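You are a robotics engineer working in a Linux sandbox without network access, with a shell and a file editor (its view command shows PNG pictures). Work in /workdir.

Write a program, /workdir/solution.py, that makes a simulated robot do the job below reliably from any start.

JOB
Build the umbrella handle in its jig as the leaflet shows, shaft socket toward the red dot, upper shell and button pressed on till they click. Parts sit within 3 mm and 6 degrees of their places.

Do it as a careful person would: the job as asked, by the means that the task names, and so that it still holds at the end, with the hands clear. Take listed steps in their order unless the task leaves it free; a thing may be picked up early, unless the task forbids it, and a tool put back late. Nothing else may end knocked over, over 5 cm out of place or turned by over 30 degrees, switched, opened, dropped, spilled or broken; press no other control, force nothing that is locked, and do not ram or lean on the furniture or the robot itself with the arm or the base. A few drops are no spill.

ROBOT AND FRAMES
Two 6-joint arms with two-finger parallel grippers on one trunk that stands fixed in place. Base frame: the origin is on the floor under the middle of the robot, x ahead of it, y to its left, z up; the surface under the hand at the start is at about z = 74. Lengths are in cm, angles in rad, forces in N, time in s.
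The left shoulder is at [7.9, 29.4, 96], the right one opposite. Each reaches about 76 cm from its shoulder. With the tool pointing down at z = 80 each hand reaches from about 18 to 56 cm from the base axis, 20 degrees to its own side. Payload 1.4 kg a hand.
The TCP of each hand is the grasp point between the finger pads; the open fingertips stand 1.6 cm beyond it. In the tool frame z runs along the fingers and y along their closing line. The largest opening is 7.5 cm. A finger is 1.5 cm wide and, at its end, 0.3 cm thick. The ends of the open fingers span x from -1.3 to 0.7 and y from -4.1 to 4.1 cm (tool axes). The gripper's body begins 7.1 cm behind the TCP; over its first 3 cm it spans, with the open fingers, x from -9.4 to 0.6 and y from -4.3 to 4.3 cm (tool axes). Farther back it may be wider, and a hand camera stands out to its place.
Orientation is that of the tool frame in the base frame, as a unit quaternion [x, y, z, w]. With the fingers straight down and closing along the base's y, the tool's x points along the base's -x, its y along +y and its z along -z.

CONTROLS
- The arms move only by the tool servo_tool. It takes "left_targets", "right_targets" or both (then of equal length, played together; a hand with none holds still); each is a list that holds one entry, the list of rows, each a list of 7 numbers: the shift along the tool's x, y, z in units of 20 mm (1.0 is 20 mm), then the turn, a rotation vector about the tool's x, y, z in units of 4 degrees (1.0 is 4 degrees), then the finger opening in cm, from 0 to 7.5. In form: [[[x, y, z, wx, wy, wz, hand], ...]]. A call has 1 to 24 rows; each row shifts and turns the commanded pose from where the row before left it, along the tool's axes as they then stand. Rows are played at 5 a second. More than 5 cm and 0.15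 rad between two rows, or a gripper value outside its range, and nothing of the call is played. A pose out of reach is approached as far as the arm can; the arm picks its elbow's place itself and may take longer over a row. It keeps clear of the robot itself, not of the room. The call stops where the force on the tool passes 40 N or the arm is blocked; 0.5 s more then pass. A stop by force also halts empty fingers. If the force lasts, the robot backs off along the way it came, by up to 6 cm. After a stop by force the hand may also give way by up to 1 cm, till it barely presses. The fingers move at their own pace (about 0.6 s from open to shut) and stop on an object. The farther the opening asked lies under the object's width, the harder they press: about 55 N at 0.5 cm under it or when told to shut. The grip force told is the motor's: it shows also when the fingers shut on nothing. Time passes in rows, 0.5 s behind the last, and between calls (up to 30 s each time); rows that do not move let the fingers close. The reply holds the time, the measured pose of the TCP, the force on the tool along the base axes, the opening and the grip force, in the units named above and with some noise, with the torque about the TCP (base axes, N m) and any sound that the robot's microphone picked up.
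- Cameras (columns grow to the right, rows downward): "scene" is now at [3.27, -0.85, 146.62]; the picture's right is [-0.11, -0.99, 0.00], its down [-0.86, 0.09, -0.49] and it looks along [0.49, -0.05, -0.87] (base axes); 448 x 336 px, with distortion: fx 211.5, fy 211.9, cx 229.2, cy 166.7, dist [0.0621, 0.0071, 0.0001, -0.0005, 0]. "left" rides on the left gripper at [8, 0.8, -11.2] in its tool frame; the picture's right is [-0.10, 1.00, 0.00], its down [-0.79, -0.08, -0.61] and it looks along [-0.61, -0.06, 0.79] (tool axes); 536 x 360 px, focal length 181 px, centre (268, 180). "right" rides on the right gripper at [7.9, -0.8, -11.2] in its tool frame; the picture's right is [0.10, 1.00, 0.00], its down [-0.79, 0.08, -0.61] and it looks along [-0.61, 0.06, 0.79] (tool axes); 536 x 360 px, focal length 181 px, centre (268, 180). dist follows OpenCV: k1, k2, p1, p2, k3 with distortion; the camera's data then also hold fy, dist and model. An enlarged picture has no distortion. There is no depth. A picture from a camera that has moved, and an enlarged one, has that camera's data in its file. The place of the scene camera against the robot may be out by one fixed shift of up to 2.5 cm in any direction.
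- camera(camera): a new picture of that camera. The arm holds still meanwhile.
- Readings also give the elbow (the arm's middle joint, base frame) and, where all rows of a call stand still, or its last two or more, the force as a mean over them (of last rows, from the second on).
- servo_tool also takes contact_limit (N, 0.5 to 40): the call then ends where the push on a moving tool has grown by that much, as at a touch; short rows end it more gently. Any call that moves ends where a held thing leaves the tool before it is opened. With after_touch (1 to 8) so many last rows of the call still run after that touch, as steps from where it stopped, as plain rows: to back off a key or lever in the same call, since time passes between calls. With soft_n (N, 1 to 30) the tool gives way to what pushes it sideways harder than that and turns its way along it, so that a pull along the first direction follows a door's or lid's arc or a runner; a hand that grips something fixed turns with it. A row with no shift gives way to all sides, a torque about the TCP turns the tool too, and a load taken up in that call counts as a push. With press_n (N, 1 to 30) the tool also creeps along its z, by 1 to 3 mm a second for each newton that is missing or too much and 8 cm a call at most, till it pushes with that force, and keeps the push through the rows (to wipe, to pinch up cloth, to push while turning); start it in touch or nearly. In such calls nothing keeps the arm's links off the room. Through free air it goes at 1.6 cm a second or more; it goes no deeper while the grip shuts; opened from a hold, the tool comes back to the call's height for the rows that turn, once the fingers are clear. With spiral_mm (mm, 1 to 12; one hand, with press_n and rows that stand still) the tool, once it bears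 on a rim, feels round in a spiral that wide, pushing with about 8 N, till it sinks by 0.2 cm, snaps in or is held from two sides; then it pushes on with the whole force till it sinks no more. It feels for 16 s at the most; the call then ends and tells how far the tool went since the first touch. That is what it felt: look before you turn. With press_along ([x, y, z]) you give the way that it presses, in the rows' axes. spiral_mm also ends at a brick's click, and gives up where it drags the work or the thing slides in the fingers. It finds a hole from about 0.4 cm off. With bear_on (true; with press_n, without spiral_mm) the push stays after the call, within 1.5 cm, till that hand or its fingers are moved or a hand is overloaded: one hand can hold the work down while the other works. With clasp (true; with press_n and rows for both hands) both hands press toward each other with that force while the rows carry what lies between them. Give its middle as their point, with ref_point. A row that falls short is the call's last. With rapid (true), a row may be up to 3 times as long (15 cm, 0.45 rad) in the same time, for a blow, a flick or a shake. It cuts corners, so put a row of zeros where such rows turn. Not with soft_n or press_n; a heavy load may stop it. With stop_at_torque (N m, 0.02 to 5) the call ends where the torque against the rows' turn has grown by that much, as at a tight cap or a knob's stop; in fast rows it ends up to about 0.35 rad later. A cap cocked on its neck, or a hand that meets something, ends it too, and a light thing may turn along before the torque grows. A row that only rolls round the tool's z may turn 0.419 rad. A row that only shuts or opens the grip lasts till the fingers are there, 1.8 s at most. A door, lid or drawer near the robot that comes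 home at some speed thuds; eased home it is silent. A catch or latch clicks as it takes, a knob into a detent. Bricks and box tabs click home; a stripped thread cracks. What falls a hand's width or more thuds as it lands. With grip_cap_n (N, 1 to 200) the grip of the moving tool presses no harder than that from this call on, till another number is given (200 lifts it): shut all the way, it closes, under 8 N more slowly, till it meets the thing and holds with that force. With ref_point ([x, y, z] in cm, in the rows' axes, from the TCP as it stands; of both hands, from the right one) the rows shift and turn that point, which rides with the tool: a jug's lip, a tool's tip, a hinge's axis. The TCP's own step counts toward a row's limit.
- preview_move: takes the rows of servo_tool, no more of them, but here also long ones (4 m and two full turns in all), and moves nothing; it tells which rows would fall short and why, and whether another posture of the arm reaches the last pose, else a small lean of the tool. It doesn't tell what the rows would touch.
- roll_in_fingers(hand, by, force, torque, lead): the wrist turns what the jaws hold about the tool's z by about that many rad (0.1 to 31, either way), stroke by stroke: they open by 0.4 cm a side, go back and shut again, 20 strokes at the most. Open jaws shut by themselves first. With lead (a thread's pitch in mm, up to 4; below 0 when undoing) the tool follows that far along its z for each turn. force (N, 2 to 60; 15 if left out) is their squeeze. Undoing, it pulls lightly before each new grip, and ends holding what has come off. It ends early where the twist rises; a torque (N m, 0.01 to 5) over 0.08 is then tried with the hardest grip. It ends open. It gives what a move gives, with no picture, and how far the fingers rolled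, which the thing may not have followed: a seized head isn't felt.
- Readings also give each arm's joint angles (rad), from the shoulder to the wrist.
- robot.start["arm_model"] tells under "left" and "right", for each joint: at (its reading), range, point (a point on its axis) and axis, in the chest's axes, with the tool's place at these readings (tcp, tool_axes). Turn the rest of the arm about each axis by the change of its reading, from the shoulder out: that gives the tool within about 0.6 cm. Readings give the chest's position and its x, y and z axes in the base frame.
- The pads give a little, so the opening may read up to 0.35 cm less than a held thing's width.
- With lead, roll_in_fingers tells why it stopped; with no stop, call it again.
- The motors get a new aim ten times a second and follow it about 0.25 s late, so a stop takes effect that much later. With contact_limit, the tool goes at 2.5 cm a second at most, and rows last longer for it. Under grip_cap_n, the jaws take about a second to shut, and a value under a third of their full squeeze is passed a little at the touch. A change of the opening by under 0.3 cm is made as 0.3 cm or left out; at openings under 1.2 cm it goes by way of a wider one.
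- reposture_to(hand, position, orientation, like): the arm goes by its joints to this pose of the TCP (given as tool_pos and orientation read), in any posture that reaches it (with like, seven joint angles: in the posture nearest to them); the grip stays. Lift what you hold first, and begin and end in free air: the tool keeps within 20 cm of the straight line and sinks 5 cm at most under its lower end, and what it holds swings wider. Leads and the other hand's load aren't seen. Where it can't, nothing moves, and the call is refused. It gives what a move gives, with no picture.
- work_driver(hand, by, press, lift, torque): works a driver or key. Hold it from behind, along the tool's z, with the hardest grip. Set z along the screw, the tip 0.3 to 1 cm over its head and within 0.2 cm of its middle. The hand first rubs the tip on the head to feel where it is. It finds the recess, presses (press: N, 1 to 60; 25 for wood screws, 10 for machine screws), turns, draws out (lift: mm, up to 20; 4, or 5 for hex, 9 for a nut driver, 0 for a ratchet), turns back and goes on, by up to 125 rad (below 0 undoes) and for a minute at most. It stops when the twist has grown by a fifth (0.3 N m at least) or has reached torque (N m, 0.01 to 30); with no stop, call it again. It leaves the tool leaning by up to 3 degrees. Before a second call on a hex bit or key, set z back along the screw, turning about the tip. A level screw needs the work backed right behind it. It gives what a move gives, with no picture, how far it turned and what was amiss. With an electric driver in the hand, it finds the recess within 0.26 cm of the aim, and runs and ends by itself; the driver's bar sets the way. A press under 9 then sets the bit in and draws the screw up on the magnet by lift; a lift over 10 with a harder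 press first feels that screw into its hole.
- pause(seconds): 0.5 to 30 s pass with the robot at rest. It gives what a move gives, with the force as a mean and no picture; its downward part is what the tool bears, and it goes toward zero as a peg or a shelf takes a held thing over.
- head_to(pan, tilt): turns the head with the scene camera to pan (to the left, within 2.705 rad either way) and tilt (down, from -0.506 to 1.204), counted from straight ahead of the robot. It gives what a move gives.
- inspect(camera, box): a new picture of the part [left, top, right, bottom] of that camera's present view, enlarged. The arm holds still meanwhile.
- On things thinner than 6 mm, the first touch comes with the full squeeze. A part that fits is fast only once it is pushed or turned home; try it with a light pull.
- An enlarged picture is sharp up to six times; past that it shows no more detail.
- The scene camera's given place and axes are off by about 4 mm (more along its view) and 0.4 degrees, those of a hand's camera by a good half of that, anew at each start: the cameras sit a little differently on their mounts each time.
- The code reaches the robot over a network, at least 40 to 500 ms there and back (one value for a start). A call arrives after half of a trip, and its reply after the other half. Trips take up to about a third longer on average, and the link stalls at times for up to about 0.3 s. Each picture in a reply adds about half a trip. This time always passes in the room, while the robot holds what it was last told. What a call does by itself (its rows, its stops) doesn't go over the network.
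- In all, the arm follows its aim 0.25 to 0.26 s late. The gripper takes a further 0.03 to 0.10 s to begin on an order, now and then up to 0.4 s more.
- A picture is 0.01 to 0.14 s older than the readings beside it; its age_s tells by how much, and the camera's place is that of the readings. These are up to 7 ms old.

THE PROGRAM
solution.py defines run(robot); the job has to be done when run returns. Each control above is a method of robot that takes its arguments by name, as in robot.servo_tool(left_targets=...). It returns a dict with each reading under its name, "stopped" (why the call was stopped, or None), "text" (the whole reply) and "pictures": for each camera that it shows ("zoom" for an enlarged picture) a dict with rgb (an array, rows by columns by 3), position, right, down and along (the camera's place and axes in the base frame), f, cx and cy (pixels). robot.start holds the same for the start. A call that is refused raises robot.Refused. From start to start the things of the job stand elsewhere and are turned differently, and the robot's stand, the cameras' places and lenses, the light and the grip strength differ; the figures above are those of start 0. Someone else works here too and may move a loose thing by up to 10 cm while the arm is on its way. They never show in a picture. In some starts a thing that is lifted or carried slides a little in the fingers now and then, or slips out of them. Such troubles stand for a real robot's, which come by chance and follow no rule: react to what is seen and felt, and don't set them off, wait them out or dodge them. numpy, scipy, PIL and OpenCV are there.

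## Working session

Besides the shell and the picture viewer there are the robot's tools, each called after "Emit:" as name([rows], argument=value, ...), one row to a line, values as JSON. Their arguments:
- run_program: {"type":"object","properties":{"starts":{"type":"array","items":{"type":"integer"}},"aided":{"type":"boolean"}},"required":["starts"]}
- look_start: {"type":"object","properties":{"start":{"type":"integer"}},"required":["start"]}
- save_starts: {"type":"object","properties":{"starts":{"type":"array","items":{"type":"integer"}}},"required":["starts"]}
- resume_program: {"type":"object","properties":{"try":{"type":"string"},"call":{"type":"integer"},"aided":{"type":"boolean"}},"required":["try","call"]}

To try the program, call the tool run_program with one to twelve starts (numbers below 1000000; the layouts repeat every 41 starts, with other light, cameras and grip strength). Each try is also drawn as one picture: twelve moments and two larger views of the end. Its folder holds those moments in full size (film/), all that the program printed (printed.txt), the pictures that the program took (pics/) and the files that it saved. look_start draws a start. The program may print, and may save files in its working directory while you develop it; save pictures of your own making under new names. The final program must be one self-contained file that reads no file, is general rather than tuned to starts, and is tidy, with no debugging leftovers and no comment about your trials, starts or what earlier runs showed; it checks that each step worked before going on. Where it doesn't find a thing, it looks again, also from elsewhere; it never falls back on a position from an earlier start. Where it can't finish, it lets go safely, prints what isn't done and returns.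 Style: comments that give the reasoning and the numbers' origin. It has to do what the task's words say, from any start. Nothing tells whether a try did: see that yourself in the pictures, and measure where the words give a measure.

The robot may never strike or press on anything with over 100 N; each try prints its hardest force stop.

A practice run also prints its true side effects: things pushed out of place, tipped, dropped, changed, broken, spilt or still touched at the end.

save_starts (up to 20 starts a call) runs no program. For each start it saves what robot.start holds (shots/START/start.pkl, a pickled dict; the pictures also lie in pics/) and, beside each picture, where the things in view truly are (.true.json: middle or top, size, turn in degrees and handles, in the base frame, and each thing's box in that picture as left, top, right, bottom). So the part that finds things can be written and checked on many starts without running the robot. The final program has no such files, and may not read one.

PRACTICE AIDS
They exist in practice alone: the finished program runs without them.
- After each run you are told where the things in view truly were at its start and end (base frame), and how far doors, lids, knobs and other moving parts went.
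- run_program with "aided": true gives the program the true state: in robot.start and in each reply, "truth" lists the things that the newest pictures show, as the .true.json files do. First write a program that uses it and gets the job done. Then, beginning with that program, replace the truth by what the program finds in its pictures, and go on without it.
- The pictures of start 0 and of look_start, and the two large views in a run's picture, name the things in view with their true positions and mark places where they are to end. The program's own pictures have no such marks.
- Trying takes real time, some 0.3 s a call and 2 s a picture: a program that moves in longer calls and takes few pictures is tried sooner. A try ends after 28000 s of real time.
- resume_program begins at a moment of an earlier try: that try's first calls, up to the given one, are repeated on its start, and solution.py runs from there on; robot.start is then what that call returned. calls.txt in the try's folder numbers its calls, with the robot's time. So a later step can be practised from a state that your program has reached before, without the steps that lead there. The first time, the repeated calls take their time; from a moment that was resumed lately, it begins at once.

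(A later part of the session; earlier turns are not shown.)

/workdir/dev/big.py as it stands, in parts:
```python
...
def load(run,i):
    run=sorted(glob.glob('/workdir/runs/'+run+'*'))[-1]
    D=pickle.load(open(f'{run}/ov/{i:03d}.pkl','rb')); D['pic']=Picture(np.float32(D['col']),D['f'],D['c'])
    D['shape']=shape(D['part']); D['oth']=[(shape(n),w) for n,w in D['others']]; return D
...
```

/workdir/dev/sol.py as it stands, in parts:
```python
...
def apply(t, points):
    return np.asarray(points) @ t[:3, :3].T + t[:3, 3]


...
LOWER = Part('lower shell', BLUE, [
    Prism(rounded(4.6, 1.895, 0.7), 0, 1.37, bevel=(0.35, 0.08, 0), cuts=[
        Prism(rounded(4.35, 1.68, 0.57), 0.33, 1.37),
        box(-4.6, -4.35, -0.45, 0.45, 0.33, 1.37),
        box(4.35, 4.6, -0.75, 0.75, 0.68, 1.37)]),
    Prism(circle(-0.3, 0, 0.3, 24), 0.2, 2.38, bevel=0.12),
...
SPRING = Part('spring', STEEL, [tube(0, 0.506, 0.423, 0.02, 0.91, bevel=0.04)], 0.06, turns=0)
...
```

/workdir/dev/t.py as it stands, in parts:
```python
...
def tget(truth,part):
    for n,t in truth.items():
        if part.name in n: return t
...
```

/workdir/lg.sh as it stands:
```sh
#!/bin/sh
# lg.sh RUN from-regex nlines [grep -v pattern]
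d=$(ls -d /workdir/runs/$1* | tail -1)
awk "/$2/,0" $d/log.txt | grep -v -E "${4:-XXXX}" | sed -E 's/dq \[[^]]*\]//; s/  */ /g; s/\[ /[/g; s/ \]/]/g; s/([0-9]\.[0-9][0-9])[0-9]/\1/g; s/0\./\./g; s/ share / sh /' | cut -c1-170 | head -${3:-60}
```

Emit:
run_program(starts=[6,0], aided=true)

```text
start 6: the program ran to its end; ended at 519 s after 331 calls; force stops 0; side effects: none; picture: runs/022_start6/film.png
truly, at the start (base frame, cm): blue lower shell middle [48.2, 19.2, 75.2], turned -168.0 degrees; cream shaft socket middle [29.7, 23.6, 75.0], turned 55.0 degrees; white catch middle [21.6, -11.8, 74.5], turned 51.0 degrees; yellow lock block middle [34.0, 13.2, 74.8], turned -83.0 degrees; black strap eye middle [42.5, -8.7, 74.5], turned -35.0 degrees; blue upper shell middle [34.7, 4.6, 75.0], turned -76.0 degrees; red button middle [29.4, -5.2, 74.6], turned -159.0 degrees; blue parts box middle [28.0, -31.0, 76.0], turned -86.0 degrees; yellow parts box middle [38.0, -31.0, 76.0], turned -93.0 degrees; green parts box middle [48.0, -31.0, 76.0], turned -88.0 degrees; leaflet middle [65.6, 0.2, 87.3], turned -90.0 degrees
truly, at the end (base frame, cm): blue lower shell middle [44.0, 6.5, 76.2], turned -90.0 degrees; cream shaft socket middle [44.0, 2.6, 76.4], turned -90.0 degrees; white catch middle [21.6, -11.8, 74.5], turned 51.0 degrees; yellow lock block middle [44.0, 8.9, 76.2], turned -90.0 degrees; black strap eye middle [44.0, 11.4, 75.9], turned -90.0 degrees; blue upper shell middle [34.7, 4.6, 75.0], turned -76.0 degrees; red button middle [29.4, -5.2, 74.6], turned -159.0 degrees; blue parts box middle [28.0, -31.0, 76.0], turned -86.0 degrees; yellow parts box middle [38.0, -31.0, 76.0], turned -93.0 degrees;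 small brown carton left bottom flap middle [29.0, -51.5, 74.9], turned to 0.0 degrees (shut 90.0, open 0.0); small brown carton front bottom flap middle [28.6, -55.0, 74.2], turned to 0.0 degrees (shut 90.0, open 0.0); green parts box middle [48.0, -31.0, 76.0], turned -88.0 degrees; leaflet middle [65.6, 0.2, 87.3], turned -90.0 degrees; small brown carton left wall middle [38.0, -51.5, 74.9], turned to 2.0 degrees (shut 90.0, open 0.0); small brown carton back bottom flap middle [28.6, -72.0, 75.2], turned to 0.0 degrees (shut 90.0, open 0.0); small brown carton middle [38.0, -55.0, 74.2], turned -90.0 degrees
truly, parts that move: small brown carton left bottom flap turns from 90 (shut) to 0 (open) degrees: 0 at the start, 0 to 0 on the way, 0 at the end; small brown carton left wall turns from 90 (shut) to 0 (open) degrees: 2 at the start, 2 to 2 on the way, 2 at the end; small brown carton front bottom flap turns from 90 (shut) to 0 (open) degrees: 0 at the start, 0 to 0 on the way, 0 at the end; small brown carton left top flap turns from 90 (shut) to 0 (open) degrees: 0 at the start, 0 to 0 on the way, 0 at the end; small brown carton back bottom flap turns from 90 (shut) to 0 (open) degrees: 0 at the start, 0 to 0 on the way, 0 at the end; small brown carton back wall turns from 90 (shut) to 0 (open) degrees: 178 at the start, 178 to 178 on the way, 178 at the end; small brown carton front top flap turns from 90 (shut) to 0 (open) degrees: 0 at the start, 0 to 0 on the way, 0 at the end
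EXC Trouble('the catch is not in sight')
calls 331 clock 517 real 662 cpu 68

start 0: the program ran to its end; ended at 295 s after 154 calls; force stops 0; side effects: uh eye is still touched; picture: runs/022_start0/film.png
truly, at the start (base frame, cm): blue lower shell middle [39.1, 14.7, 75.2], turned -83.0 degrees; cream shaft socket middle [57.9, -17.4, 75.0], turned -81.0 degrees; steel spring middle [32.9, 13.7, 74.4], turned 82.0 degrees; white catch middle [40.3, 4.7, 74.5], turned 95.0 degrees; yellow lock block middle [41.3, -6.4, 74.8], turned -122.0 degrees; black strap eye middle [48.1, -6.3, 74.5], turned 150.0 degrees; blue upper shell middle [38.1, -15.7, 75.0], turned 112.0 degrees; red button middle [31.6, 1.4, 74.6], turned -105.0 degrees; small brown carton left bottom flap middle [39.0, -51.5, 74.9], turned to 0.0 degrees (shut 90.0, open 0.0); blue parts box middle [38.0, -31.0, 76.0], turned -86.0 degrees; small brown carton front bottom flap middle [38.6, -55.0, 74.2], turned to 0.0 degrees (shut 90.0, open 0.0); small brown carton left wall middle [48.0, -51.5, 74.9], turned to 2.0 degrees (shut 90.0, open 0.0); yellow parts box middle [48.0, -31.0, 76.0], turned -93.0 degrees; small brown carton back bottom flap middle [38.6, -72.0, 75.2], turned to 0.0 degrees (shut 90.0, open 0.0); small brown carton left top flap middle [57.0, -51.5, 74.9], turned to 0.0 degrees (shut 90.0, open 0.0); small brown carton front top flap middle [57.4, -55.0, 74.2], turned to 0.0 degrees (shut 90.0, open 0.0)
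truly, at the end (base frame, cm): blue lower shell middle [54.0, 6.6, 76.2], turned -90.0 degrees; cream shaft socket middle [54.0, 2.9, 76.4], turned -90.0 degrees; steel spring middle [32.9, 13.7, 74.4], turned 82.0 degrees; white catch middle [40.3, 4.7, 74.5], turned 95.0 degrees; yellow lock block middle [41.3, -6.4, 74.8], turned -122.0 degrees; black strap eye middle [48.2, -6.4, 76.1], turned 150.0 degrees; blue upper shell middle [38.1, -15.7, 75.0], turned 112.0 degrees; red button middle [31.6, 1.4, 74.6], turned -105.0 degrees; yellow parts box middle [48.0, -31.0, 76.0], turned -93.0 degrees; leaflet middle [70.9, 6.2, 87.3], turned -89.0 degrees; green parts box middle [58.0, -31.0, 76.0], turned -88.0 degrees; blue parts box middle [38.0, -31.0, 76.0], turned -86.0 degrees; small brown carton left bottom flap middle [39.0, -51.5, 74.9], turned to 0.0 degrees (shut 90.0, open 0.0); small brown carton front bottom flap middle [38.6, -55.0, 74.2], turned to 0.0 degrees (shut 90.0, open 0.0); small brown carton back bottom flap middle [38.6, -72.0, 75.2], turned to 0.0 degrees (shut 90.0, open 0.0); small brown carton left wall middle [48.0, -51.5, 74.9], turned to 2.0 degrees (shut 90.0, open 0.0)
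truly, parts that move: small brown carton left bottom flap turns from 90 (shut) to 0 (open) degrees: 0 at the start, 0 to 0 on the way, 0 at the end; small brown carton front bottom flap turns from 90 (shut) to 0 (open) degrees: 0 at the start, 0 to 0 on the way, 0 at the end; small brown carton left wall turns from 90 (shut) to 0 (open) degrees: 2 at the start, 2 to 2 on the way, 2 at the end; small brown carton back bottom flap turns from 90 (shut) to 0 (open) degrees: 0 at the start, 0 to 0 on the way, 0 at the end; small brown carton left top flap turns from 90 (shut) to 0 (open) degrees: 0 at the start, 0 to 0 on the way, 0 at the end; small brown carton front top flap turns from 90 (shut) to 0 (open) degrees: 0 at the start, 0 to 0 on the way, 0 at the end; small brown carton back wall turns from 90 (shut) to 0 (open) degrees: 178 at the start, 178 to 178 on the way, 178 at the end
EXC Trouble('no clear way for the left arm')
calls 154 clock 295 real 337 cpu 36
```

```bash
cd /workdir; ./lg.sh 022_start6 'CHECKPOINT 3' 130 ' gl '
```

```text
[177 312.7] CHECKPOINT 3 177
[177 312.7] >> install lock block
[177 312.7] >> plan lock block
[177 312.7] >> pick lock block left w1.2 grip pitch -5 cost .2
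[177 312.7] >> travel left [34.8 13.5 8.3]
[181 322.4] #081 left lock block ok sup 1.00 col .96 sh 1.00 chi .8 d 19 off [.08 .09 -.00] [.3 -.1 -1.5] 
[183 324.8] #082 left lock block ok sup 1.00 col .97 sh 1.00 chi .3 d 17 off [-.01 .00 .00] [.1 -. .] 
[185 327.0] #083 left lock block ok sup 1.00 col .90 sh 1.00 chi .3 d 16 off [-.01 .01 -.00] [.1 -. -.] 
[187 328.7] #084 left lock block ok sup 1.00 col .87 sh 1.00 chi .2 d 16 off [.02 -.00 .] [.1 -. .] 
[189 33.3] #085 left lock block ok sup 1.00 col .85 sh 1.00 chi .2 d 15 off [.00 -.00 .01] [. . .] 
[190 332.6] servo_tool left {'grip_cap_n': 40} [] pos [33.81, 13.56, 76.52] F [-.58, .23, .29] gap 1.11 36.7
[193 335.2] #086 left lock block ok sup 1.00 col .89 sh .65 chi 1.1 d 15 off [-.00 .04 -.03] [1.7 . -.1] 
[193 335.2] >> place lock block left w1.2 grip pitch -5 cost .2
[193 335.2] >> travel left [44.7 9.2 79.9]
[196 344.5] #087 left lock block ok sup 1.00 col .89 sh .66 chi .4 d 15 off [. .01 .01] [.2 -. -.] 
[197 344.5] #088 left jig ok sup .97 col .75 sh .79 chi .4 d 18 off [.04 -.04 -.06] [-. .1 -.1] 
[198 344.5] #089 left lower shell ok sup .67 col .69 sh .73 chi 5.1 d 18 off [-.01 .00 .02] [-.1 -.1 .] 
[198 344.5] #090 left lock block ok sup 1.00 col .88 sh .67 chi .0 d 15 off [. .00 .00] [. -. -.] 
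[198 344.5] watch True rel [.1 .05 2.83] [-.1 -.3 -179.8]
[199 347.4] >> lower left
[200 347.4] #091 left lower shell ok sup .86 col .71 sh .69 chi .6 d 17 off [.00 .02 .04] [.1 . -.1] 
[200 347.4] #092 left lock block ok sup 1.00 col .86 sh .67 chi .1 d 15 off [.00 -.00 -.00] [. -. .] 
[200 347.4] watch True rel [.13 .06 1.69] [.2 -.1 -179.9]
[202 349.1] #093 left lower shell ok sup .89 col .70 sh .68 chi .8 d 17 off [-.05 -.01 -.01] [-.1 .1 -.] 
[202 349.1] #094 left lock block ok sup 1.00 col .87 sh .67 chi .1 d 15 off [-. -.00 -.00] [. . .] 
[202 349.1] watch True rel [.04 -.11 1.36] [.2 -.5 -179.9]
[204 35.8] #095 left lower shell ok sup .88 col .71 sh .65 chi .4 d 17 off [-.01 -.03 -.01] [-.1 . -.] 
[204 35.8] #096 left lock block ok sup 1.00 col .87 sh .67 chi .1 d 15 off [. . -.00] [. -. .] 
[204 35.8] watch True rel [.03 -.14 1.15] [. -.8 -179.9]
[206 352.6] #097 left lower shell ok sup .87 col .67 sh .67 chi .9 d 16 off [-.01 .07 .03] [.1 -. .] 
[206 352.6] #098 left lock block ok sup 1.00 col .83 sh .67 chi .1 d 15 off [-.00 -.00 -.00] [. . -.] 
[206 352.6] watch True rel [.02 -.07 .77] [.1 -.1 -179.9]
[210 357.9] << lower True
[211 357.9] #099 left lower shell ok sup .88 col .70 sh .65 chi .8 d 16 off [.01 .02 -.02] [.1 . -.1] 
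[211 357.9] #100 left lock block ok sup 1.00 col .72 sh .52 chi .1 d 15 off [. -. -.00] [. -. .] 
[211 357.9] watch True rel [.04 .04 .35] [.3 .3 -179.8]
[211 357.9] >> let_go left
[215 363.1] #101 left jig ok sup .95 col .75 sh .81 chi .9 d 18 off [-.01 -.08 -.00] [-.1 . .1] 
[216 363.1] #102 left lower shell ok sup .60 col .70 sh .74 chi 1.5 d 18 off [-.00 .00 .01] [-. -. .] 
[216 363.1] #103 left lock block ok sup .98 col .89 sh .82 chi 2.1 d 18 off [-.02 -.03 .20] [-.3 -.1 .1] 
[216 363.1] watch True rel [.02 .03 .2] [-.1 .5 -179.9]
[216 363.1] CHECKPOINT 4 216
[216 363.1] >> install spring
[216 363.1] >> plan spring
[216 363.1] >> pick spring right w1.05 grip pitch 20 cost .0
[216 363.1] >> travel left [14.3 51.4 101.]
[219 376.8] >> travel right [44.5 -14.5 79.8]
[223 389.8] #104 right spring ok sup .87 col .84 sh 1.00 chi 1.1 d 17 off [-.31 .00 -.00] [-.1 .1 1.4] 
[225 392.4] #105 right spring ok sup .92 col .79 sh 1.00 chi .1 d 16 off [-.03 .01 .00] [-. . .2] 
[227 394.7] #106 right spring ok sup .82 col .75 sh 1.00 chi .3 d 15 off [-.04 .01 .00] [-. . .] 
[229 396.4] #107 right spring ok sup .85 col .73 sh 1.00 chi .1 d 15 off [-.02 .01 -.00] [-. . -.] 
[230 398.5] servo_tool right {'grip_cap_n': 40} [] pos [43.38, -14.79, 75.74] F [-.98, -.47, .71] gap .96 35.5
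[233 401.4] #108 right spring ok sup .80 col .69 sh .71 chi 1.2 d 15 off [.06 -.02 -.02] [-1.4 -.4 -.2] 
[233 401.4] >> place spring right w1.05 grip pitch 20 cost .0
[233 401.4] >> travel right [44.5 7. 8.8]
[237 414.5] #109 right spring ok sup .78 col .86 sh .71 chi .1 d 15 off [-.00 -.00 .01] [-. -.1 -.1] 
[238 414.5] #110 right jig ok sup .83 col .67 sh .78 chi 2.4 d 17 off [.13 .21 .13] [-.1 .2 -.4] 
[239 414.5] #111 right lower shell ok sup .75 col .79 sh .69 chi .9 d 17 off [.00 . .01] [-.1 . .] 
[239 414.5] #112 right spring ok sup .83 col .87 sh .68 chi .1 d 15 off [-.00 -.00 .00] [.1 . .] 
[239 414.5] watch True rel [.03 -.1 3.48] [.1 -.2 9.2]
[240 417.6] >> lower right
[241 417.6] #113 right lower shell ok sup .76 col .77 sh .67 chi 1.6 d 16 off [.04 .08 .04] [-. . -.1] 
[241 417.6] #114 right spring ok sup .71 col .77 sh .68 chi .1 d 15 off [-.00 . -.] [.1 .1 -.1] 
[241 417.6] watch True rel [-.05 -.05 2.82] [.5 .2 9.1]
[243 419.4] #115 right lower shell ok sup .78 col .77 sh .66 chi 3.0 d 16 off [-.05 -.11 -.06] [-.1 -.1 .1] 
[243 419.4] #116 right spring ok sup .77 col .71 sh .68 chi .1 d 15 off [-.00 -. .00] [. .1 .1] 
[243 419.4] watch True rel [.01 .01 2.53] [.3 -. 9.1]
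[245 421.3] #117 right lower shell ok sup .81 col .77 sh .64 chi .3 d 16 off [-.01 -.02 -.00] [-.1 . .] 
[245 421.3] #118 right spring ok sup .74 col .72 sh .68 chi .1 d 15 off [-.00 -. .00] [. .1 .1] 
[245 421.3] watch True rel [-.01 .03 2.27] [.1 .3 9.]
[247 423.2] #119 right lower shell ok sup .77 col .74 sh .61 chi 5.6 d 16 off [.10 .12 .06] [.1 -. -.1] 
[247 423.2] #120 right spring ok sup .81 col .81 sh .68 chi .0 d 15 off [-.00 -. .00] [. . .1] 
[247 423.2] watch True rel [.05 -.00 2.28] [-.1 .1 9.1]
[249 425.4] #121 right lower shell ok sup .79 col .77 sh .63 chi .1 d 16 off [-.00 -.01 -.01] [-.1 . .] 
[249 425.4] #122 right spring ok sup .72 col .74 sh .68 chi .1 d 15 off [-.00 -. .00] [.1 . .1] 
[249 425.4] watch True rel [-.01 .12 2.27] [.5 .1 9.]
[251 427.8] #123 right lower shell ok sup .81 col .75 sh .63 chi .4 d 16 off [.00 -.02 -.05] [-.1 -. .] 
[251 427.8] #124 right spring ok sup .78 col .73 sh .68 chi .1 d 15 off [-.00 -. .00] [. . .1] 
[251 427.8] watch True rel [-.01 .13 2.27] [.2 .1 9.2]
[253 429.5] #125 right lower shell ok sup .82 col .76 sh .65 chi .5 d 16 off [-.03 -.03 -.00] [-. . .1] 
[253 429.5] #126 right spring ok sup .75 col .66 sh .68 chi .1 d 15 off [-.00 . .00] [.1 . .2] 
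[253 429.5] watch True rel [-.02 .14 2.27] [.3 .1 9.4]
[255 431.2] #127 right lower shell ok sup .77 col .80 sh .65 chi .3 d 16 off [-.02 .01 .04] [. . .] 
[255 431.2] #128 right spring ok sup .75 col .66 sh .68 chi .1 d 15 off [-.00 . .00] [. . .1] 
[255 431.2] watch True rel [-.01 .09 2.31] [.5 .1 9.3]
[257 433.0] #129 right lower shell ok sup .74 col .82 sh .64 chi .2 d 16 off [-.01 -.02 -.01] [-. -. .] 
[257 433.0] #130 right spring ok sup .84 col .70 sh .68 chi .0 d 15 off [-.00 -. .00] [. . .1] 
[257 433.0] watch True rel [-.01 .09 2.32] [.6 .2 9.3]
[259 434.9] #131 right lower shell ok sup .76 col .79 sh .65 chi 1.1 d 16 off [-.04 -.07 -.03] [-.1 -. .1] 
[259 434.9] #132 right spring ok sup .82 col .73 sh .68 chi .0 d 15 off [-.00 -. .00] [-. . .] 
[259 434.9] watch True rel [-.02 .09 2.30] [.3 -. 9.1]
[261 436.8] #133 right lower shell ok sup .75 col .80 sh .65 chi .1 d 16 off [-.02 -.00 .00] [-. . .] 
[261 436.8] #134 right spring ok sup .73 col .67 sh .68 chi .1 d 15 off [-.00 -. .00] [. . .] 
[261 436.8] watch True rel [-.01 .09 2.32] [.5 .1 9.1]
[263 438.6] #135 right lower shell ok sup .81 col .75 sh .65 chi .3 d 16 off [.02 .00 .00] [-. -. -.] 
[263 438.6] #136 right spring ok sup .75 col .68 sh .67 chi .0 d 15 off [-.00 . .00] [. . .1] 
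[263 438.6] watch True rel [-.02 .12 2.29] [.5 -.1 9.2]
[265 44.8] #137 right lower shell ok sup .82 col .75 sh .65 chi .2 d 16 off [-.01 -.03 -.00] [-. -. .] 
[265 44.8] #138 right spring ok sup .84 col .71 sh .67 chi .1 d 15 off [-.00 -. .00] [. . .1] 
[265 44.8] watch True rel [-.03 .13 2.29] [.7 -.2 9.]
[267 442.6] #139 right lower shell ok sup .81 col .74 sh .66 chi .8 d 16 off [.03 .03 .04] [. -. -.] 
[267 442.6] #140 right spring ok sup .82 col .68 sh .67 chi .0 d 15 off [-.00 . .00] [. . .1] 
[267 442.6] watch True rel [-.03 .13 2.29] [.5 -.2 9.3]
[269 444.4] #141 right lower shell ok sup .82 col .71 sh .63 chi .8 d 16 off [.01 -.02 -.06] [-.1 -. .] 
[269 444.4] #142 right spring ok sup .79 col .73 sh .67 chi .1 d 15 off [-.00 -. .00] [. . .1] 
[269 444.4] watch True rel [-.05 .16 2.27] [.4 -.2 9.3]
[271 446.1] #143 right lower shell ok sup .80 col .69 sh .64 chi 3.1 d 16 off [-.08 -.08 -.03] [-.1 . .1] 
[271 446.1] #144 right spring ok sup .79 col .73 sh .68 chi .1 d 15 off [-.00 -. .00] [. . .1] 
[271 446.1] watch True rel [-.05 .17 2.26] [.4 -.2 9.2]
[273 447.9] #145 right lower shell ok sup .80 col .69 sh .63 chi 3.4 d 16 off [.1 .10 .03] [. -. -.1] 
[273 447.9] #146 right spring ok sup .82 col .70 sh .68 chi .1 d 15 off [-.00 -. .00] [. . .1] 
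[273 447.9] watch True rel [-.06 .17 2.27] [.2 -.1 9.3]
[275 449.7] #147 right lower shell ok sup .80 col .72 sh .64 chi .4 d 16 off [.00 .03 .03] [. . -.] 
[275 449.7] #148 right spring ok sup .73 col .69 sh .68 chi .1 d 15 off [-.00 -. .00] [. . .] 
[275 449.7] watch True rel [-.06 .20 2.26] [.5 . 9.2]
[277 451.4] #149 right lower shell ok sup .77 col .71 sh .65 chi .2 d 16 off [.02 -.00 -.03] [-.1 -. -.] 
[277 451.4] #150 right spring ok sup .69 col .67 sh .68 chi .0 d 15 off [. -. -.] [-. . -.1] 
[277 451.4] watch True rel [-.07 .31 2.19] [.3 -.1 9.1]
[279 453.2] #151 right lower shell ok sup .79 col .71 sh .65 chi 1.2 d 16 off [-.06 -.04 -.01] [-. . .1] 
[279 453.2] #152 right spring ok sup .64 col .61 sh .68 chi .0 d 15 off [-.00 -. .] [. . -.] 
[279 453.2] watch True rel [-.09 .38 2.16] [.6 -.3 9.2]
[281 454.9] #153 right lower shell ok sup .80 col .72 sh .66 chi .2 d 16 off [.02 -.00 -.03] [-. -. -.] 
[281 454.9] #154 right spring BAD sup .58 col .51 sh .68 chi .0 d 15 off [-.00 -. .] [-. . -.1] 
[281 454.9] watch False rel [-.11 .46 2.12] [.8 -.2 9.1]
[283 461.3] sweep True -.7
[283 461.3] << lower True
[284 461.3] #155 right lower shell ok sup .72 col .82 sh .65 chi 2.5 d 15 off [-.09 -.14 -.02] [-.1 -. .1] 
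[284 461.3] #156 right spring BAD sup .39 col .37 sh .59 chi .0 d 15 off [.00 . -.00] [-. . .] 
[284 461.3] watch False rel [-.28 1.06 1.35] [1.6 -.2 89.5]
[284 461.3] >> let_go right
```

```bash
cd /workdir; ./lg.sh 022_start0 'CHECKPOINT 2' 60 ' gl '; ls runs/022_start0/*.pkl
```

```text
[129 246.6] CHECKPOINT 2 129
[129 246.6] >> install strap eye
[129 246.6] >> plan strap eye
[129 246.6] >> pick strap eye left w1.8 grip pitch 20 cost .6
[129 246.6] >> travel right [14.3 -51.4 101.]
[132 262.4] >> travel left [47.7 -6.7 79.9]
[137 277.9] #054 left strap eye ok sup .94 col .90 sh 1.00 chi .6 d 17 off [-.19 .07 .20] [.1 .3 .1] 
[139 28.1] #055 left strap eye ok sup .93 col .89 sh 1.00 chi .3 d 16 off [.03 -.03 -.01] [-. -.1 .] 
[141 282.4] #056 left strap eye ok sup .91 col .89 sh 1.00 chi .5 d 15 off [-.00 -.04 .03] [. .1 .] 
[143 284.0] #057 left strap eye ok sup .92 col .89 sh 1.00 chi .9 d 14 off [.01 .07 .01] [. . -.1] 
[145 285.6] #058 left strap eye ok sup .91 col .90 sh 1.00 chi .0 d 14 off [-.01 .00 .00] [. . -.] 
[147 287.3] #059 left strap eye ok sup .92 col .90 sh 1.00 chi .2 d 14 off [-.01 .02 .02] [. . -.] 
[149 288.9] #060 left strap eye ok sup .92 col .91 sh 1.00 chi .0 d 14 off [. .01 .00] [. -. -.] 
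[151 292.5] servo_tool left {'grip_cap_n': 40} [] pos [48.11, -7.36, 76.33] F [-.17, .35, .09] gap 1.69 33.4
[154 295.1] #061 left strap eye ok sup .93 col .94 sh .83 chi .0 d 15 off [-.01 .00 .00] [.1 -.1 .2] 
[154 295.1] >> place strap eye left w1.8 grip pitch 20 cost .6
[154 295.1] >> travel left [53.2 11.6 79.8]
[154 295.1] << TROUBLE in travel no clear way for the left arm
[154 295.1] << TROUBLE in place no clear way for the left arm
[154 295.1] << TROUBLE in install no clear way for the left arm
[154 295.1] Traceback (most recent call last):
 File "solution.py", line 2007, in run
 try: globals().get('_custom', _run)(_S['proxy'])
 ~~~~~~~~~~~~~~~~~~~~~~~~~~~~~~^^^^^^^^^^^^^
 File "solution.py", line 1873, in run
 job.install(step)
 ~~~~~~~~~~~^^^^^^
 File "solution.py", line 2001, in _inst
 _checkpoint(self, STEPS.index(step)); return _install(self, step)
 ~~~~~~~~^^^^^^^^^^^^
 File "solution.py", line 1946, in g
 try: r = f(*a, **k)
 ~^^^^^^^^^
 File "solution.py", line 1866, in install
 return self.place(step, hold)
 ~~~~~~~~~~^^^^^^^^^^^^
 File "solution.py", line 1946, in g
 try: r = f(*a, **k)
 ~^^^^^^^^^
 File "solution.py", line 1772, in place
 room.travel(arm, goal(step.entry + 1.6))
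 ~~~~~~~~~~~^^^^^^^^^^^^^^^^^^^^^^^^^^^^^
 File "solution.py", line 1946, in g
 try: r = f(*a, **k)
 ~^^^^^^^^^
 File "solution.py", line 1384, in travel
 raise Trouble(f'no clear way for the {arm.side} arm')
<run_path>.Trouble: no clear way for the left arm

runs/022_start0/ck_0_51.pkl
runs/022_start0/ck_1_88.pkl
runs/022_start0/ck_2_129.pkl
```

```bash
cd /workdir; rm -f tmp/a.png; cd dev; cat big.py; python big.py 022_start6 109,120,132,150,154,156 3 1
```

```text
from t import *
import sol
def shape(n): return FINGERS[n] if isinstance(n,int) else getattr(sol,n)
def load(run,i):
    run=sorted(glob.glob('/workdir/runs/'+run+'*'))[-1]
    D=pickle.load(open(f'{run}/ov/{i:03d}.pkl','rb')); D['pic']=Picture(np.float32(D['col']),D['f'],D['c'])
    D['shape']=shape(D['part']); D['oth']=[(shape(n),w) for n,w in D['others']]; return D
def draw(D,s=1.5,T=None,allb=True,gain=180,gamma=1):
    im=bgr(D['pic'],gain)
    if gamma!=1: im=np.uint8(255*(im/255)**gamma)
    im=cv2.resize(im,None,fx=s,fy=s,interpolation=cv2.INTER_CUBIC)
    bodies=[(D['shape'],D['fit'] if T is None else T)]+D['oth']
    for k,(sh,w) in enumerate(bodies if allb else bodies[:1]):
        e=Edges(D['pic'],sh,w,[b for b in bodies if b[1] is not w])
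        for (u,v) in (e.pixels+0.5)*s-0.5: cv2.circle(im,(int(round(u)),int(round(v))),1 if k==0 else 0,(0,255,0) if k==0 else (0,0,255),-1)
    return im
if __name__=='__main__':
    ims=[draw(load(sys.argv[1],int(i)),float(sys.argv[4]) if len(sys.argv)>4 else 1.5) for i in sys.argv[2].split(',')]
    if os.path.exists('/workdir/tmp/a.png'): os.remove('/workdir/tmp/a.png')
    mont(ims,'/workdir/tmp/a.png',int(sys.argv[3]) if len(sys.argv)>3 else 2)
```

View /workdir/tmp/a.png

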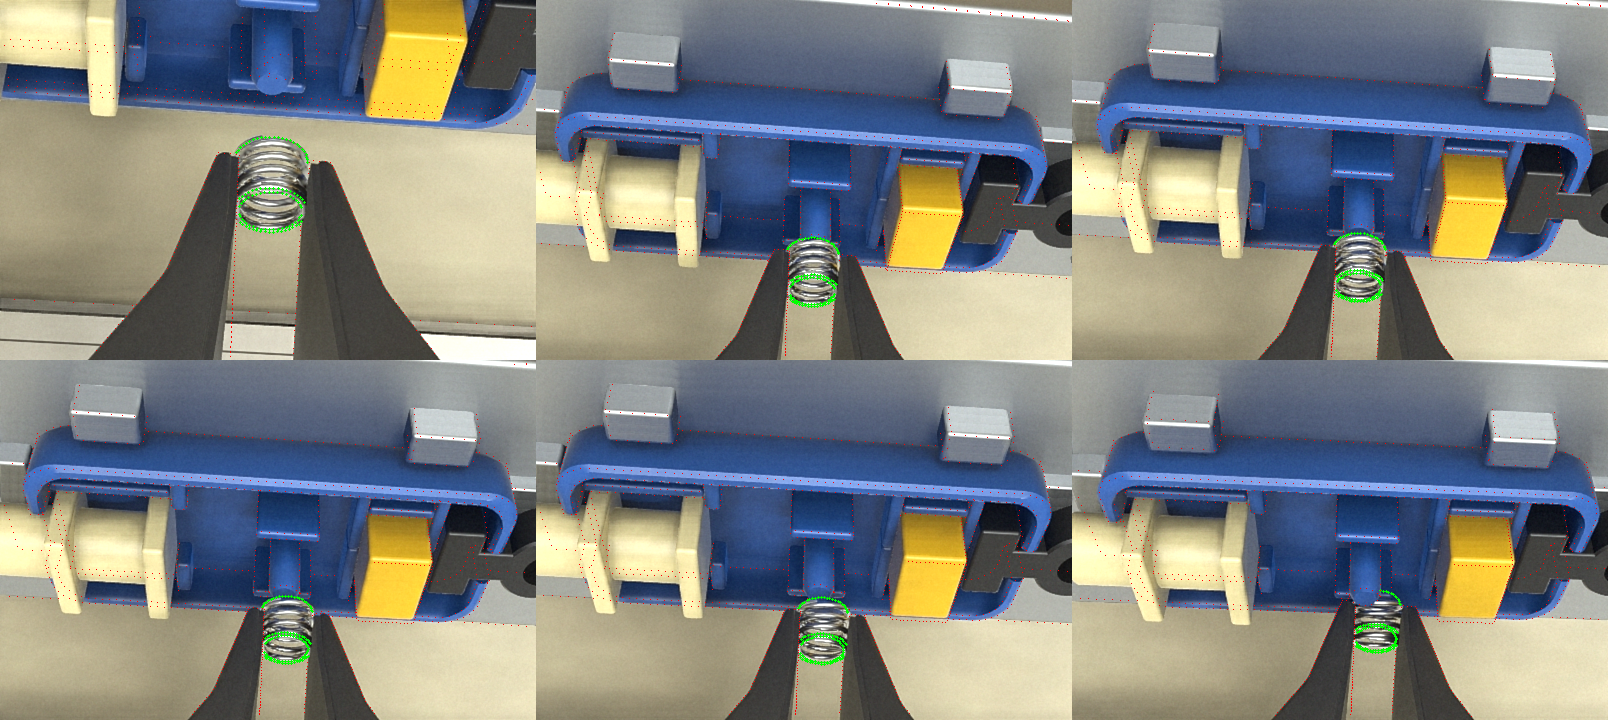

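```bash
cd /workdir; ./lg.sh 022_start6 'place spring' 200 '#|watch' | head -70
```

```text
[233 401.4] >> place spring right w1.05 grip pitch 20 cost .0
[233 401.4] >> travel right [44.5 7. 8.8]
[240 417.6] gl r [44.54 7.06 79.97] r-a [.01 . .26] F [-.52, -.19, -.03] gap .96 rel [-.00 .02 2.87] [.4 .2 9.1]
[240 417.6] >> lower right
[242 419.4] gl r [44.44 7.14 79.57] r-a [-.06 .04 .12] F [-.02, -.02, .38] gap .96 rel [-.04 -.08 2.47] [.2 -.1 9.1]
[244 421.3] gl r [44.56 7.14 79.37] r-a [-.04 .08 .08] F [-.31, -.03, .29] gap .96 rel [-.03 .02 2.27] [.1 .3 9.]
[246 423.2] gl r [44.67 6.97 79.45] r-a [.07 -.08 .37] F [.69, .9, 1.65] gap .96 rel [.16 .12 2.34] [-. . 89.9]
[248 425.4] gl r [44.66 7.15 79.35] r-a [.17 -.03 .55] F [.43, .5, 2.19] gap .96 rel [-.02 .11 2.25] [.4 .1 89.9]
[250 427.8] gl r [44.68 7.16 79.31] r-a [.23 -.01 .5] F [-2.79, -2.68, 1.26] gap .96 rel [-.01 .11 2.21] [.1 .1 9.1]
[252 429.5] gl r [44.68 7.22 79.35] r-a [.29 .05 .49] F [.96, .23, 1.61] gap .96 rel [-.06 .11 2.26] [.2 .1 9.3]
[254 431.2] gl r [44.67 7.19 79.44] r-a [.33 .07 .57] F [2.22, 2.54, 1.97] gap .96 rel [-.03 .11 2.36] [.6 .1 9.2]
[256 433.0] gl r [44.64 7.19 79.39] r-a [.36 .09 .56] F [-.74, -.7, 1.09] gap .96 rel [-.03 .07 2.31] [.5 .1 9.3]
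[258 434.9] gl r [44.6 7.23 79.35] r-a [.35 .15 .73] F [-.56, -.44, 1.63] gap .96 rel [-.06 .03 2.27] [.2 . 9.1]
[260 436.8] gl r [44.66 7.2 79.4] r-a [.4 .17 .96] F [3.05, 3.09, 2.94] gap .96 rel [-.03 .09 2.32] [.5 .1 9.1]
[262 438.6] gl r [44.7 7.17 79.37] r-a [.49 .17 1.16] F [-3.68, -4.29, 3.28] gap .96 rel [-. .13 2.30] [.4 -.2 9.1]
[264 44.8] gl r [44.68 7.22 79.36] r-a [.54 .2 1.37] F [1.41, 1.2, 4.21] gap .96 rel [-.04 .10 2.28] [.6 -.2 9.]
[266 442.6] gl r [44.74 7.19 79.4] r-a [.58 .19 1.63] F [.77, .97, 4.28] gap .96 rel [-.00 .17 2.33] [.5 -.3 9.1]
[268 444.4] gl r [44.73 7.23 79.27] r-a [.6 .22 1.76] F [-1.27, -1.72, 4.29] gap .96 rel [-.04 .14 2.20] [.4 -.2 9.2]
[270 446.1] gl r [44.68 7.33 79.29] r-a [.53 .34 1.94] F [-1.97, -1.42, 5.25] gap .96 rel [-.14 .09 2.23] [.4 -.2 9.3]
[272 447.9] gl r [44.87 7.16 79.38] r-a [.64 .28 2.21] F [-1.7, -1.71, 5.8] gap .96 rel [.04 .27 2.31] [.3 -.2 9.1]
[274 449.7] gl r [44.84 7.25 79.36] r-a [.71 .31 2.45] F [.25, .14, 7.13] gap .96 rel [-.05 .24 2.30] [.5 . 9.2]
[276 451.4] gl r [44.9 7.26 79.22] r-a [.81 .34 2.57] F [-.41, -.32, 7.21] gap .96 rel [-.04 .30 2.16] [.2 -.1 9.2]
[278 453.2] gl r [44.92 7.37 79.21] r-a [.82 .47 2.74] F [-.71, -1.31, 7.62] gap .96 rel [-.16 .33 2.15] [.6 -.3 9.3]
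[280 454.9] gl r [45.05 7.3 79.14] r-a [.9 .52 2.88] F [-2.58, -3.06, 7.01] gap .96 rel [-.08 .45 2.08] [.7 -.2 9.1]
[282 456.7] gl r [45.11 7.37 79.08] r-a [.96 .57 3.] F [-2.53, -3.14, 6.99] gap .96 rel [-.16 .52 2.02] [.9 -.3 9.]
[283 461.3] sweep True -.7
[283 461.3] << lower True
[284 461.3] >> let_go right
[287 466.3] gl r [44.35 6.55 79.08] r-a [-.05 -.3 -.68] F [.61, .26, -.86] gap 1.56 
[289 466.3] CHECKPOINT 5 289
[289 466.3] >> install catch
[289 466.3] >> plan catch
[289 466.3] >> pick catch left w1.4 grip pitch -15 cost .9
[289 466.3] >> travel right [14.3 -51.4 101.]
[292 481.4] >> travel left [22.1 -12.1 79.8]
[295 495.5] servo_tool left {} ["left hand out of reach, approached as far as the arm can: row 13 (row 13: the arm would meet the robot's body; short by .8 cm and .01 rad
[298 498.4] servo_tool left {} ["left hand out of reach, approached as far as the arm can: row 1 (row 1: the arm would meet the robot's body; short by .4 cm and .0 rad)"]
[298 498.4] gl l [25.86 -1.05 8.5] r-a [3.78 1.64 2.69] F None gap 2.82 
[300 50.0] servo_tool left {} ["left hand out of reach, approached as far as the arm can: row 4 (row 4: the arm would meet the robot's body; short by .3 cm and .0 rad)"] 
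[300 50.0] gl l [25.93 -1.1 79.27] r-a [3.86 1.56 3.26] F None gap 2.82 
[302 501.1] servo_tool left {} ["left hand out of reach, approached as far as the arm can: row 1 (row 1: the arm would meet the robot's body; short by .7 cm and .0 rad)"]
[302 501.1] gl l [25.9 -1.1 79.25] r-a [7. 2.86 6.02] F None gap 2.82 
[304 502.1] servo_tool left {} ["left hand out of reach, approached as far as the arm can: row 1 (row 1: the arm would meet the robot's body; short by .7 cm and .0 rad)"]
[304 502.1] gl l [25.89 -1.1 79.23] r-a [1.13 4.16 8.76] F None gap 2.82 
[306 503.2] servo_tool left {} ["left hand out of reach, approached as far as the arm can: row 1 (row 1: the arm would meet the robot's body; short by .7 cm and .0 rad)"]
[306 503.2] gl l [25.89 -1.1 79.22] r-a [13.25 5.45 11.49] F None gap 2.82 
[308 504.3] servo_tool left {} ["left hand out of reach, approached as far as the arm can: row 1 (row 1: the arm would meet the robot's body; short by .7 cm and .0 rad)"]
[308 504.3] gl l [25.89 -1.09 79.2] r-a [16.38 6.74 14.2] F None gap 2.82 
[310 505.3] servo_tool left {} ["left hand out of reach, approached as far as the arm can: row 1 (row 1: the arm would meet the robot's body; short by .7 cm and .0 rad)"]
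[310 505.3] gl l [25.89 -1.09 79.2] r-a [19.5 8.02 16.92] F None gap 2.82 
[311 507.6] servo_tool left {'grip_cap_n': 40} [] pos [25.19, -9.08, 79.22] F [1.19, -.72, .6] gap .42 .1
[311 507.6] << TROUBLE in pick the fingers did not close on the catch
[314 512.6] gl l [25.88 -9.87 81.76] r-a [19.39 8.4 15.99] F [.49, .01, -.73] gap 2.82 
[314 512.6] >> search catch left
[315 512.6] >> find left catch
[315 512.6] << find False
[315 512.6] >> travel left [14.3 51.4 101.]
[316 514.7] servo_tool left {} ['left hand out of reach, approached as far as the arm can: row 3 (row 3: joint 4 at its end (1 is at the shoulder); short by 4.4 cm and .0
[317 515.7] servo_tool left {} ['left hand out of reach, approached as far as the arm can: row 2 (row 2: joint 4 at its end (1 is at the shoulder); short by 2.0 cm and .0
[318 516.6] servo_tool left {} ['left hand out of reach, approached as far as the arm can: row 1 (row 1: joint 4 at its end (1 is at the shoulder); short by .9 cm and .03
[319 517.4] >> take_overview 
[331 517.4] >> find scene catch
[331 517.4] << find False
[331 517.4] << TROUBLE in search the catch is not in sight
[331 517.4] << TROUBLE in install the catch is not in sight
[331 517.4] Traceback (most recent call last):
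 File "solution.py", line 1857, in install
 self.pick(thing, hold)
 ~~~~~~~~~^^^^^^^^^^^^^
 File "solution.py", line 1946, in g
```

```bash
cd /workdir/dev; cat > q1.py <<'E'
from big import *
for i in (104,107,108,109,112,116,118,120,124,130,140,150,154,156):
    D=load('022_start6',i); T=D['truth']; s=tget(T,SPRING); l=tget(T,LOWER)
    W=D['cam']@D['fit']
    print(i, s and (s['centre'],s['foot_top_z'],s.get('size')), l['centre'], l['foot_top_z'], 'est',apply(W,SPRING.middle), 'cam',D['cam'][:3,3])
E
python q1.py; grep -n "out of reach" ../runs/022_start6/log.txt | head -3 | cut -c1-900
```

```text
104 ([43.9, -14.6, 74.4], [74.0, 74.9], [1.1, 1.1, 0.9]) [44.0, 6.5, 76.2] [75.0, 77.4] est [ 44.62  -14.511  74.267] cam [ 33.417 -14.884  87.137]
107 ([43.9, -14.6, 74.4], [74.0, 74.9], [1.1, 1.1, 0.9]) [44.0, 6.5, 76.2] [75.0, 77.4] est [ 44.595 -14.479  74.276] cam [ 33.134 -14.983  83.164]
108 ([43.8, -14.6, 76.0], [75.5, 76.5], [1.1, 1.1, 0.9]) [44.0, 6.5, 76.2] [75.0, 77.4] est [ 44.527 -14.482  75.844] cam [ 33.092 -14.919  84.875]
109 ([44.2, 6.8, 79.1], [78.6, 79.5], [1.1, 1.1, 0.9]) [44.0, 6.5, 76.2] [75.0, 77.4] est [44.98   6.848 79.218] cam [33.556  5.746 88.183]
112 ([44.2, 6.8, 79.0], [78.6, 79.5], [1.1, 1.1, 0.9]) [44.0, 6.5, 76.2] [75.0, 77.4] est [44.763  7.065 79.066] cam [33.333  5.917 88.005]
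116 ([44.3, 6.8, 78.1], [77.6, 78.6], [1.1, 1.1, 0.9]) [44.0, 6.5, 76.2] [75.0, 77.4] est [44.892  7.121 78.12 ] cam [33.448  5.996 87.03 ]
118 ([44.4, 6.8, 77.8], [77.4, 78.3], [1.1, 1.1, 0.9]) [44.0, 6.5, 76.2] [75.0, 77.4] est [44.921  7.163 77.859] cam [33.524  6.061 86.825]
120 ([44.3, 6.7, 77.8], [77.4, 78.3], [1.1, 1.1, 0.9]) [44.1, 6.5, 76.2] [75.0, 77.4] est [44.884  7.105 77.867] cam [33.485  6.036 86.824]
124 ([44.5, 6.8, 77.8], [77.4, 78.3], [1.1, 1.1, 0.9]) [44.1, 6.5, 76.2] [75.0, 77.4] est [45.03   7.194 77.858] cam [33.603  6.149 86.766]
130 ([44.5, 6.8, 77.8], [77.4, 78.3], [1.1, 1.1, 0.9]) [44.0, 6.5, 76.2] [75.0, 77.4] est [44.985  7.194 77.907] cam [33.517  6.18  86.742]
140 ([44.5, 6.9, 77.8], [77.4, 78.3], [1.1, 1.1, 0.9]) [44.1, 6.5, 76.2] [75.0, 77.4] est [45.026  7.231 77.877] cam [33.517  6.352 86.64 ]
150 ([44.6, 6.9, 77.8], [77.2, 78.3], [1.1, 1.1, 0.9]) [44.1, 6.6, 76.2] [75.0, 77.4] est [45.212  7.281 77.775] cam [33.732  6.504 86.571]
154 ([44.7, 7.0, 77.7], [77.1, 78.3], [1.1, 1.1, 0.9]) [44.1, 6.6, 76.2] [75.0, 77.4] est [45.361  7.326 77.703] cam [33.82   6.519 86.413]
156 ([45.3, 7.1, 77.0], [76.3, 77.7], [1.1, 1.1, 0.9]) [44.0, 6.5, 76.2] [75.0, 77.4] est [45.946  7.495 76.939] cam [34.324  6.72  85.546]
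397:[ 295   495.5]     servo_tool left {}   ["left hand out of reach, approached as far as the arm can: row 13 (row 13: the arm would meet the robot's body; short by 0.8 cm and 0.017 rad)"] pos [25.11, -9.02, 80.63] F [0.1, 2.3, 1.6] gap 1.71 0.1
399:[ 298   498.4]     servo_tool left {}   ["left hand out of reach, approached as far as the arm can: row 1 (row 1: the arm would meet the robot's body; short by 0.4 cm and 0.0 rad)"] pos [25.11, -9.03, 80.63] F [0.8, 0.8, 0.8] gap 2.82 0.0
402:[ 300   500.0]     servo_tool left {}   ["left hand out of reach, approached as far as the arm can: row 4 (row 4: the arm would meet the robot's body; short by 0.3 cm and 0.0 rad)"] pos [25.19, -9.1, 79.43] F [1.6, 0.0, 1.5] gap 2.82 0.1
```

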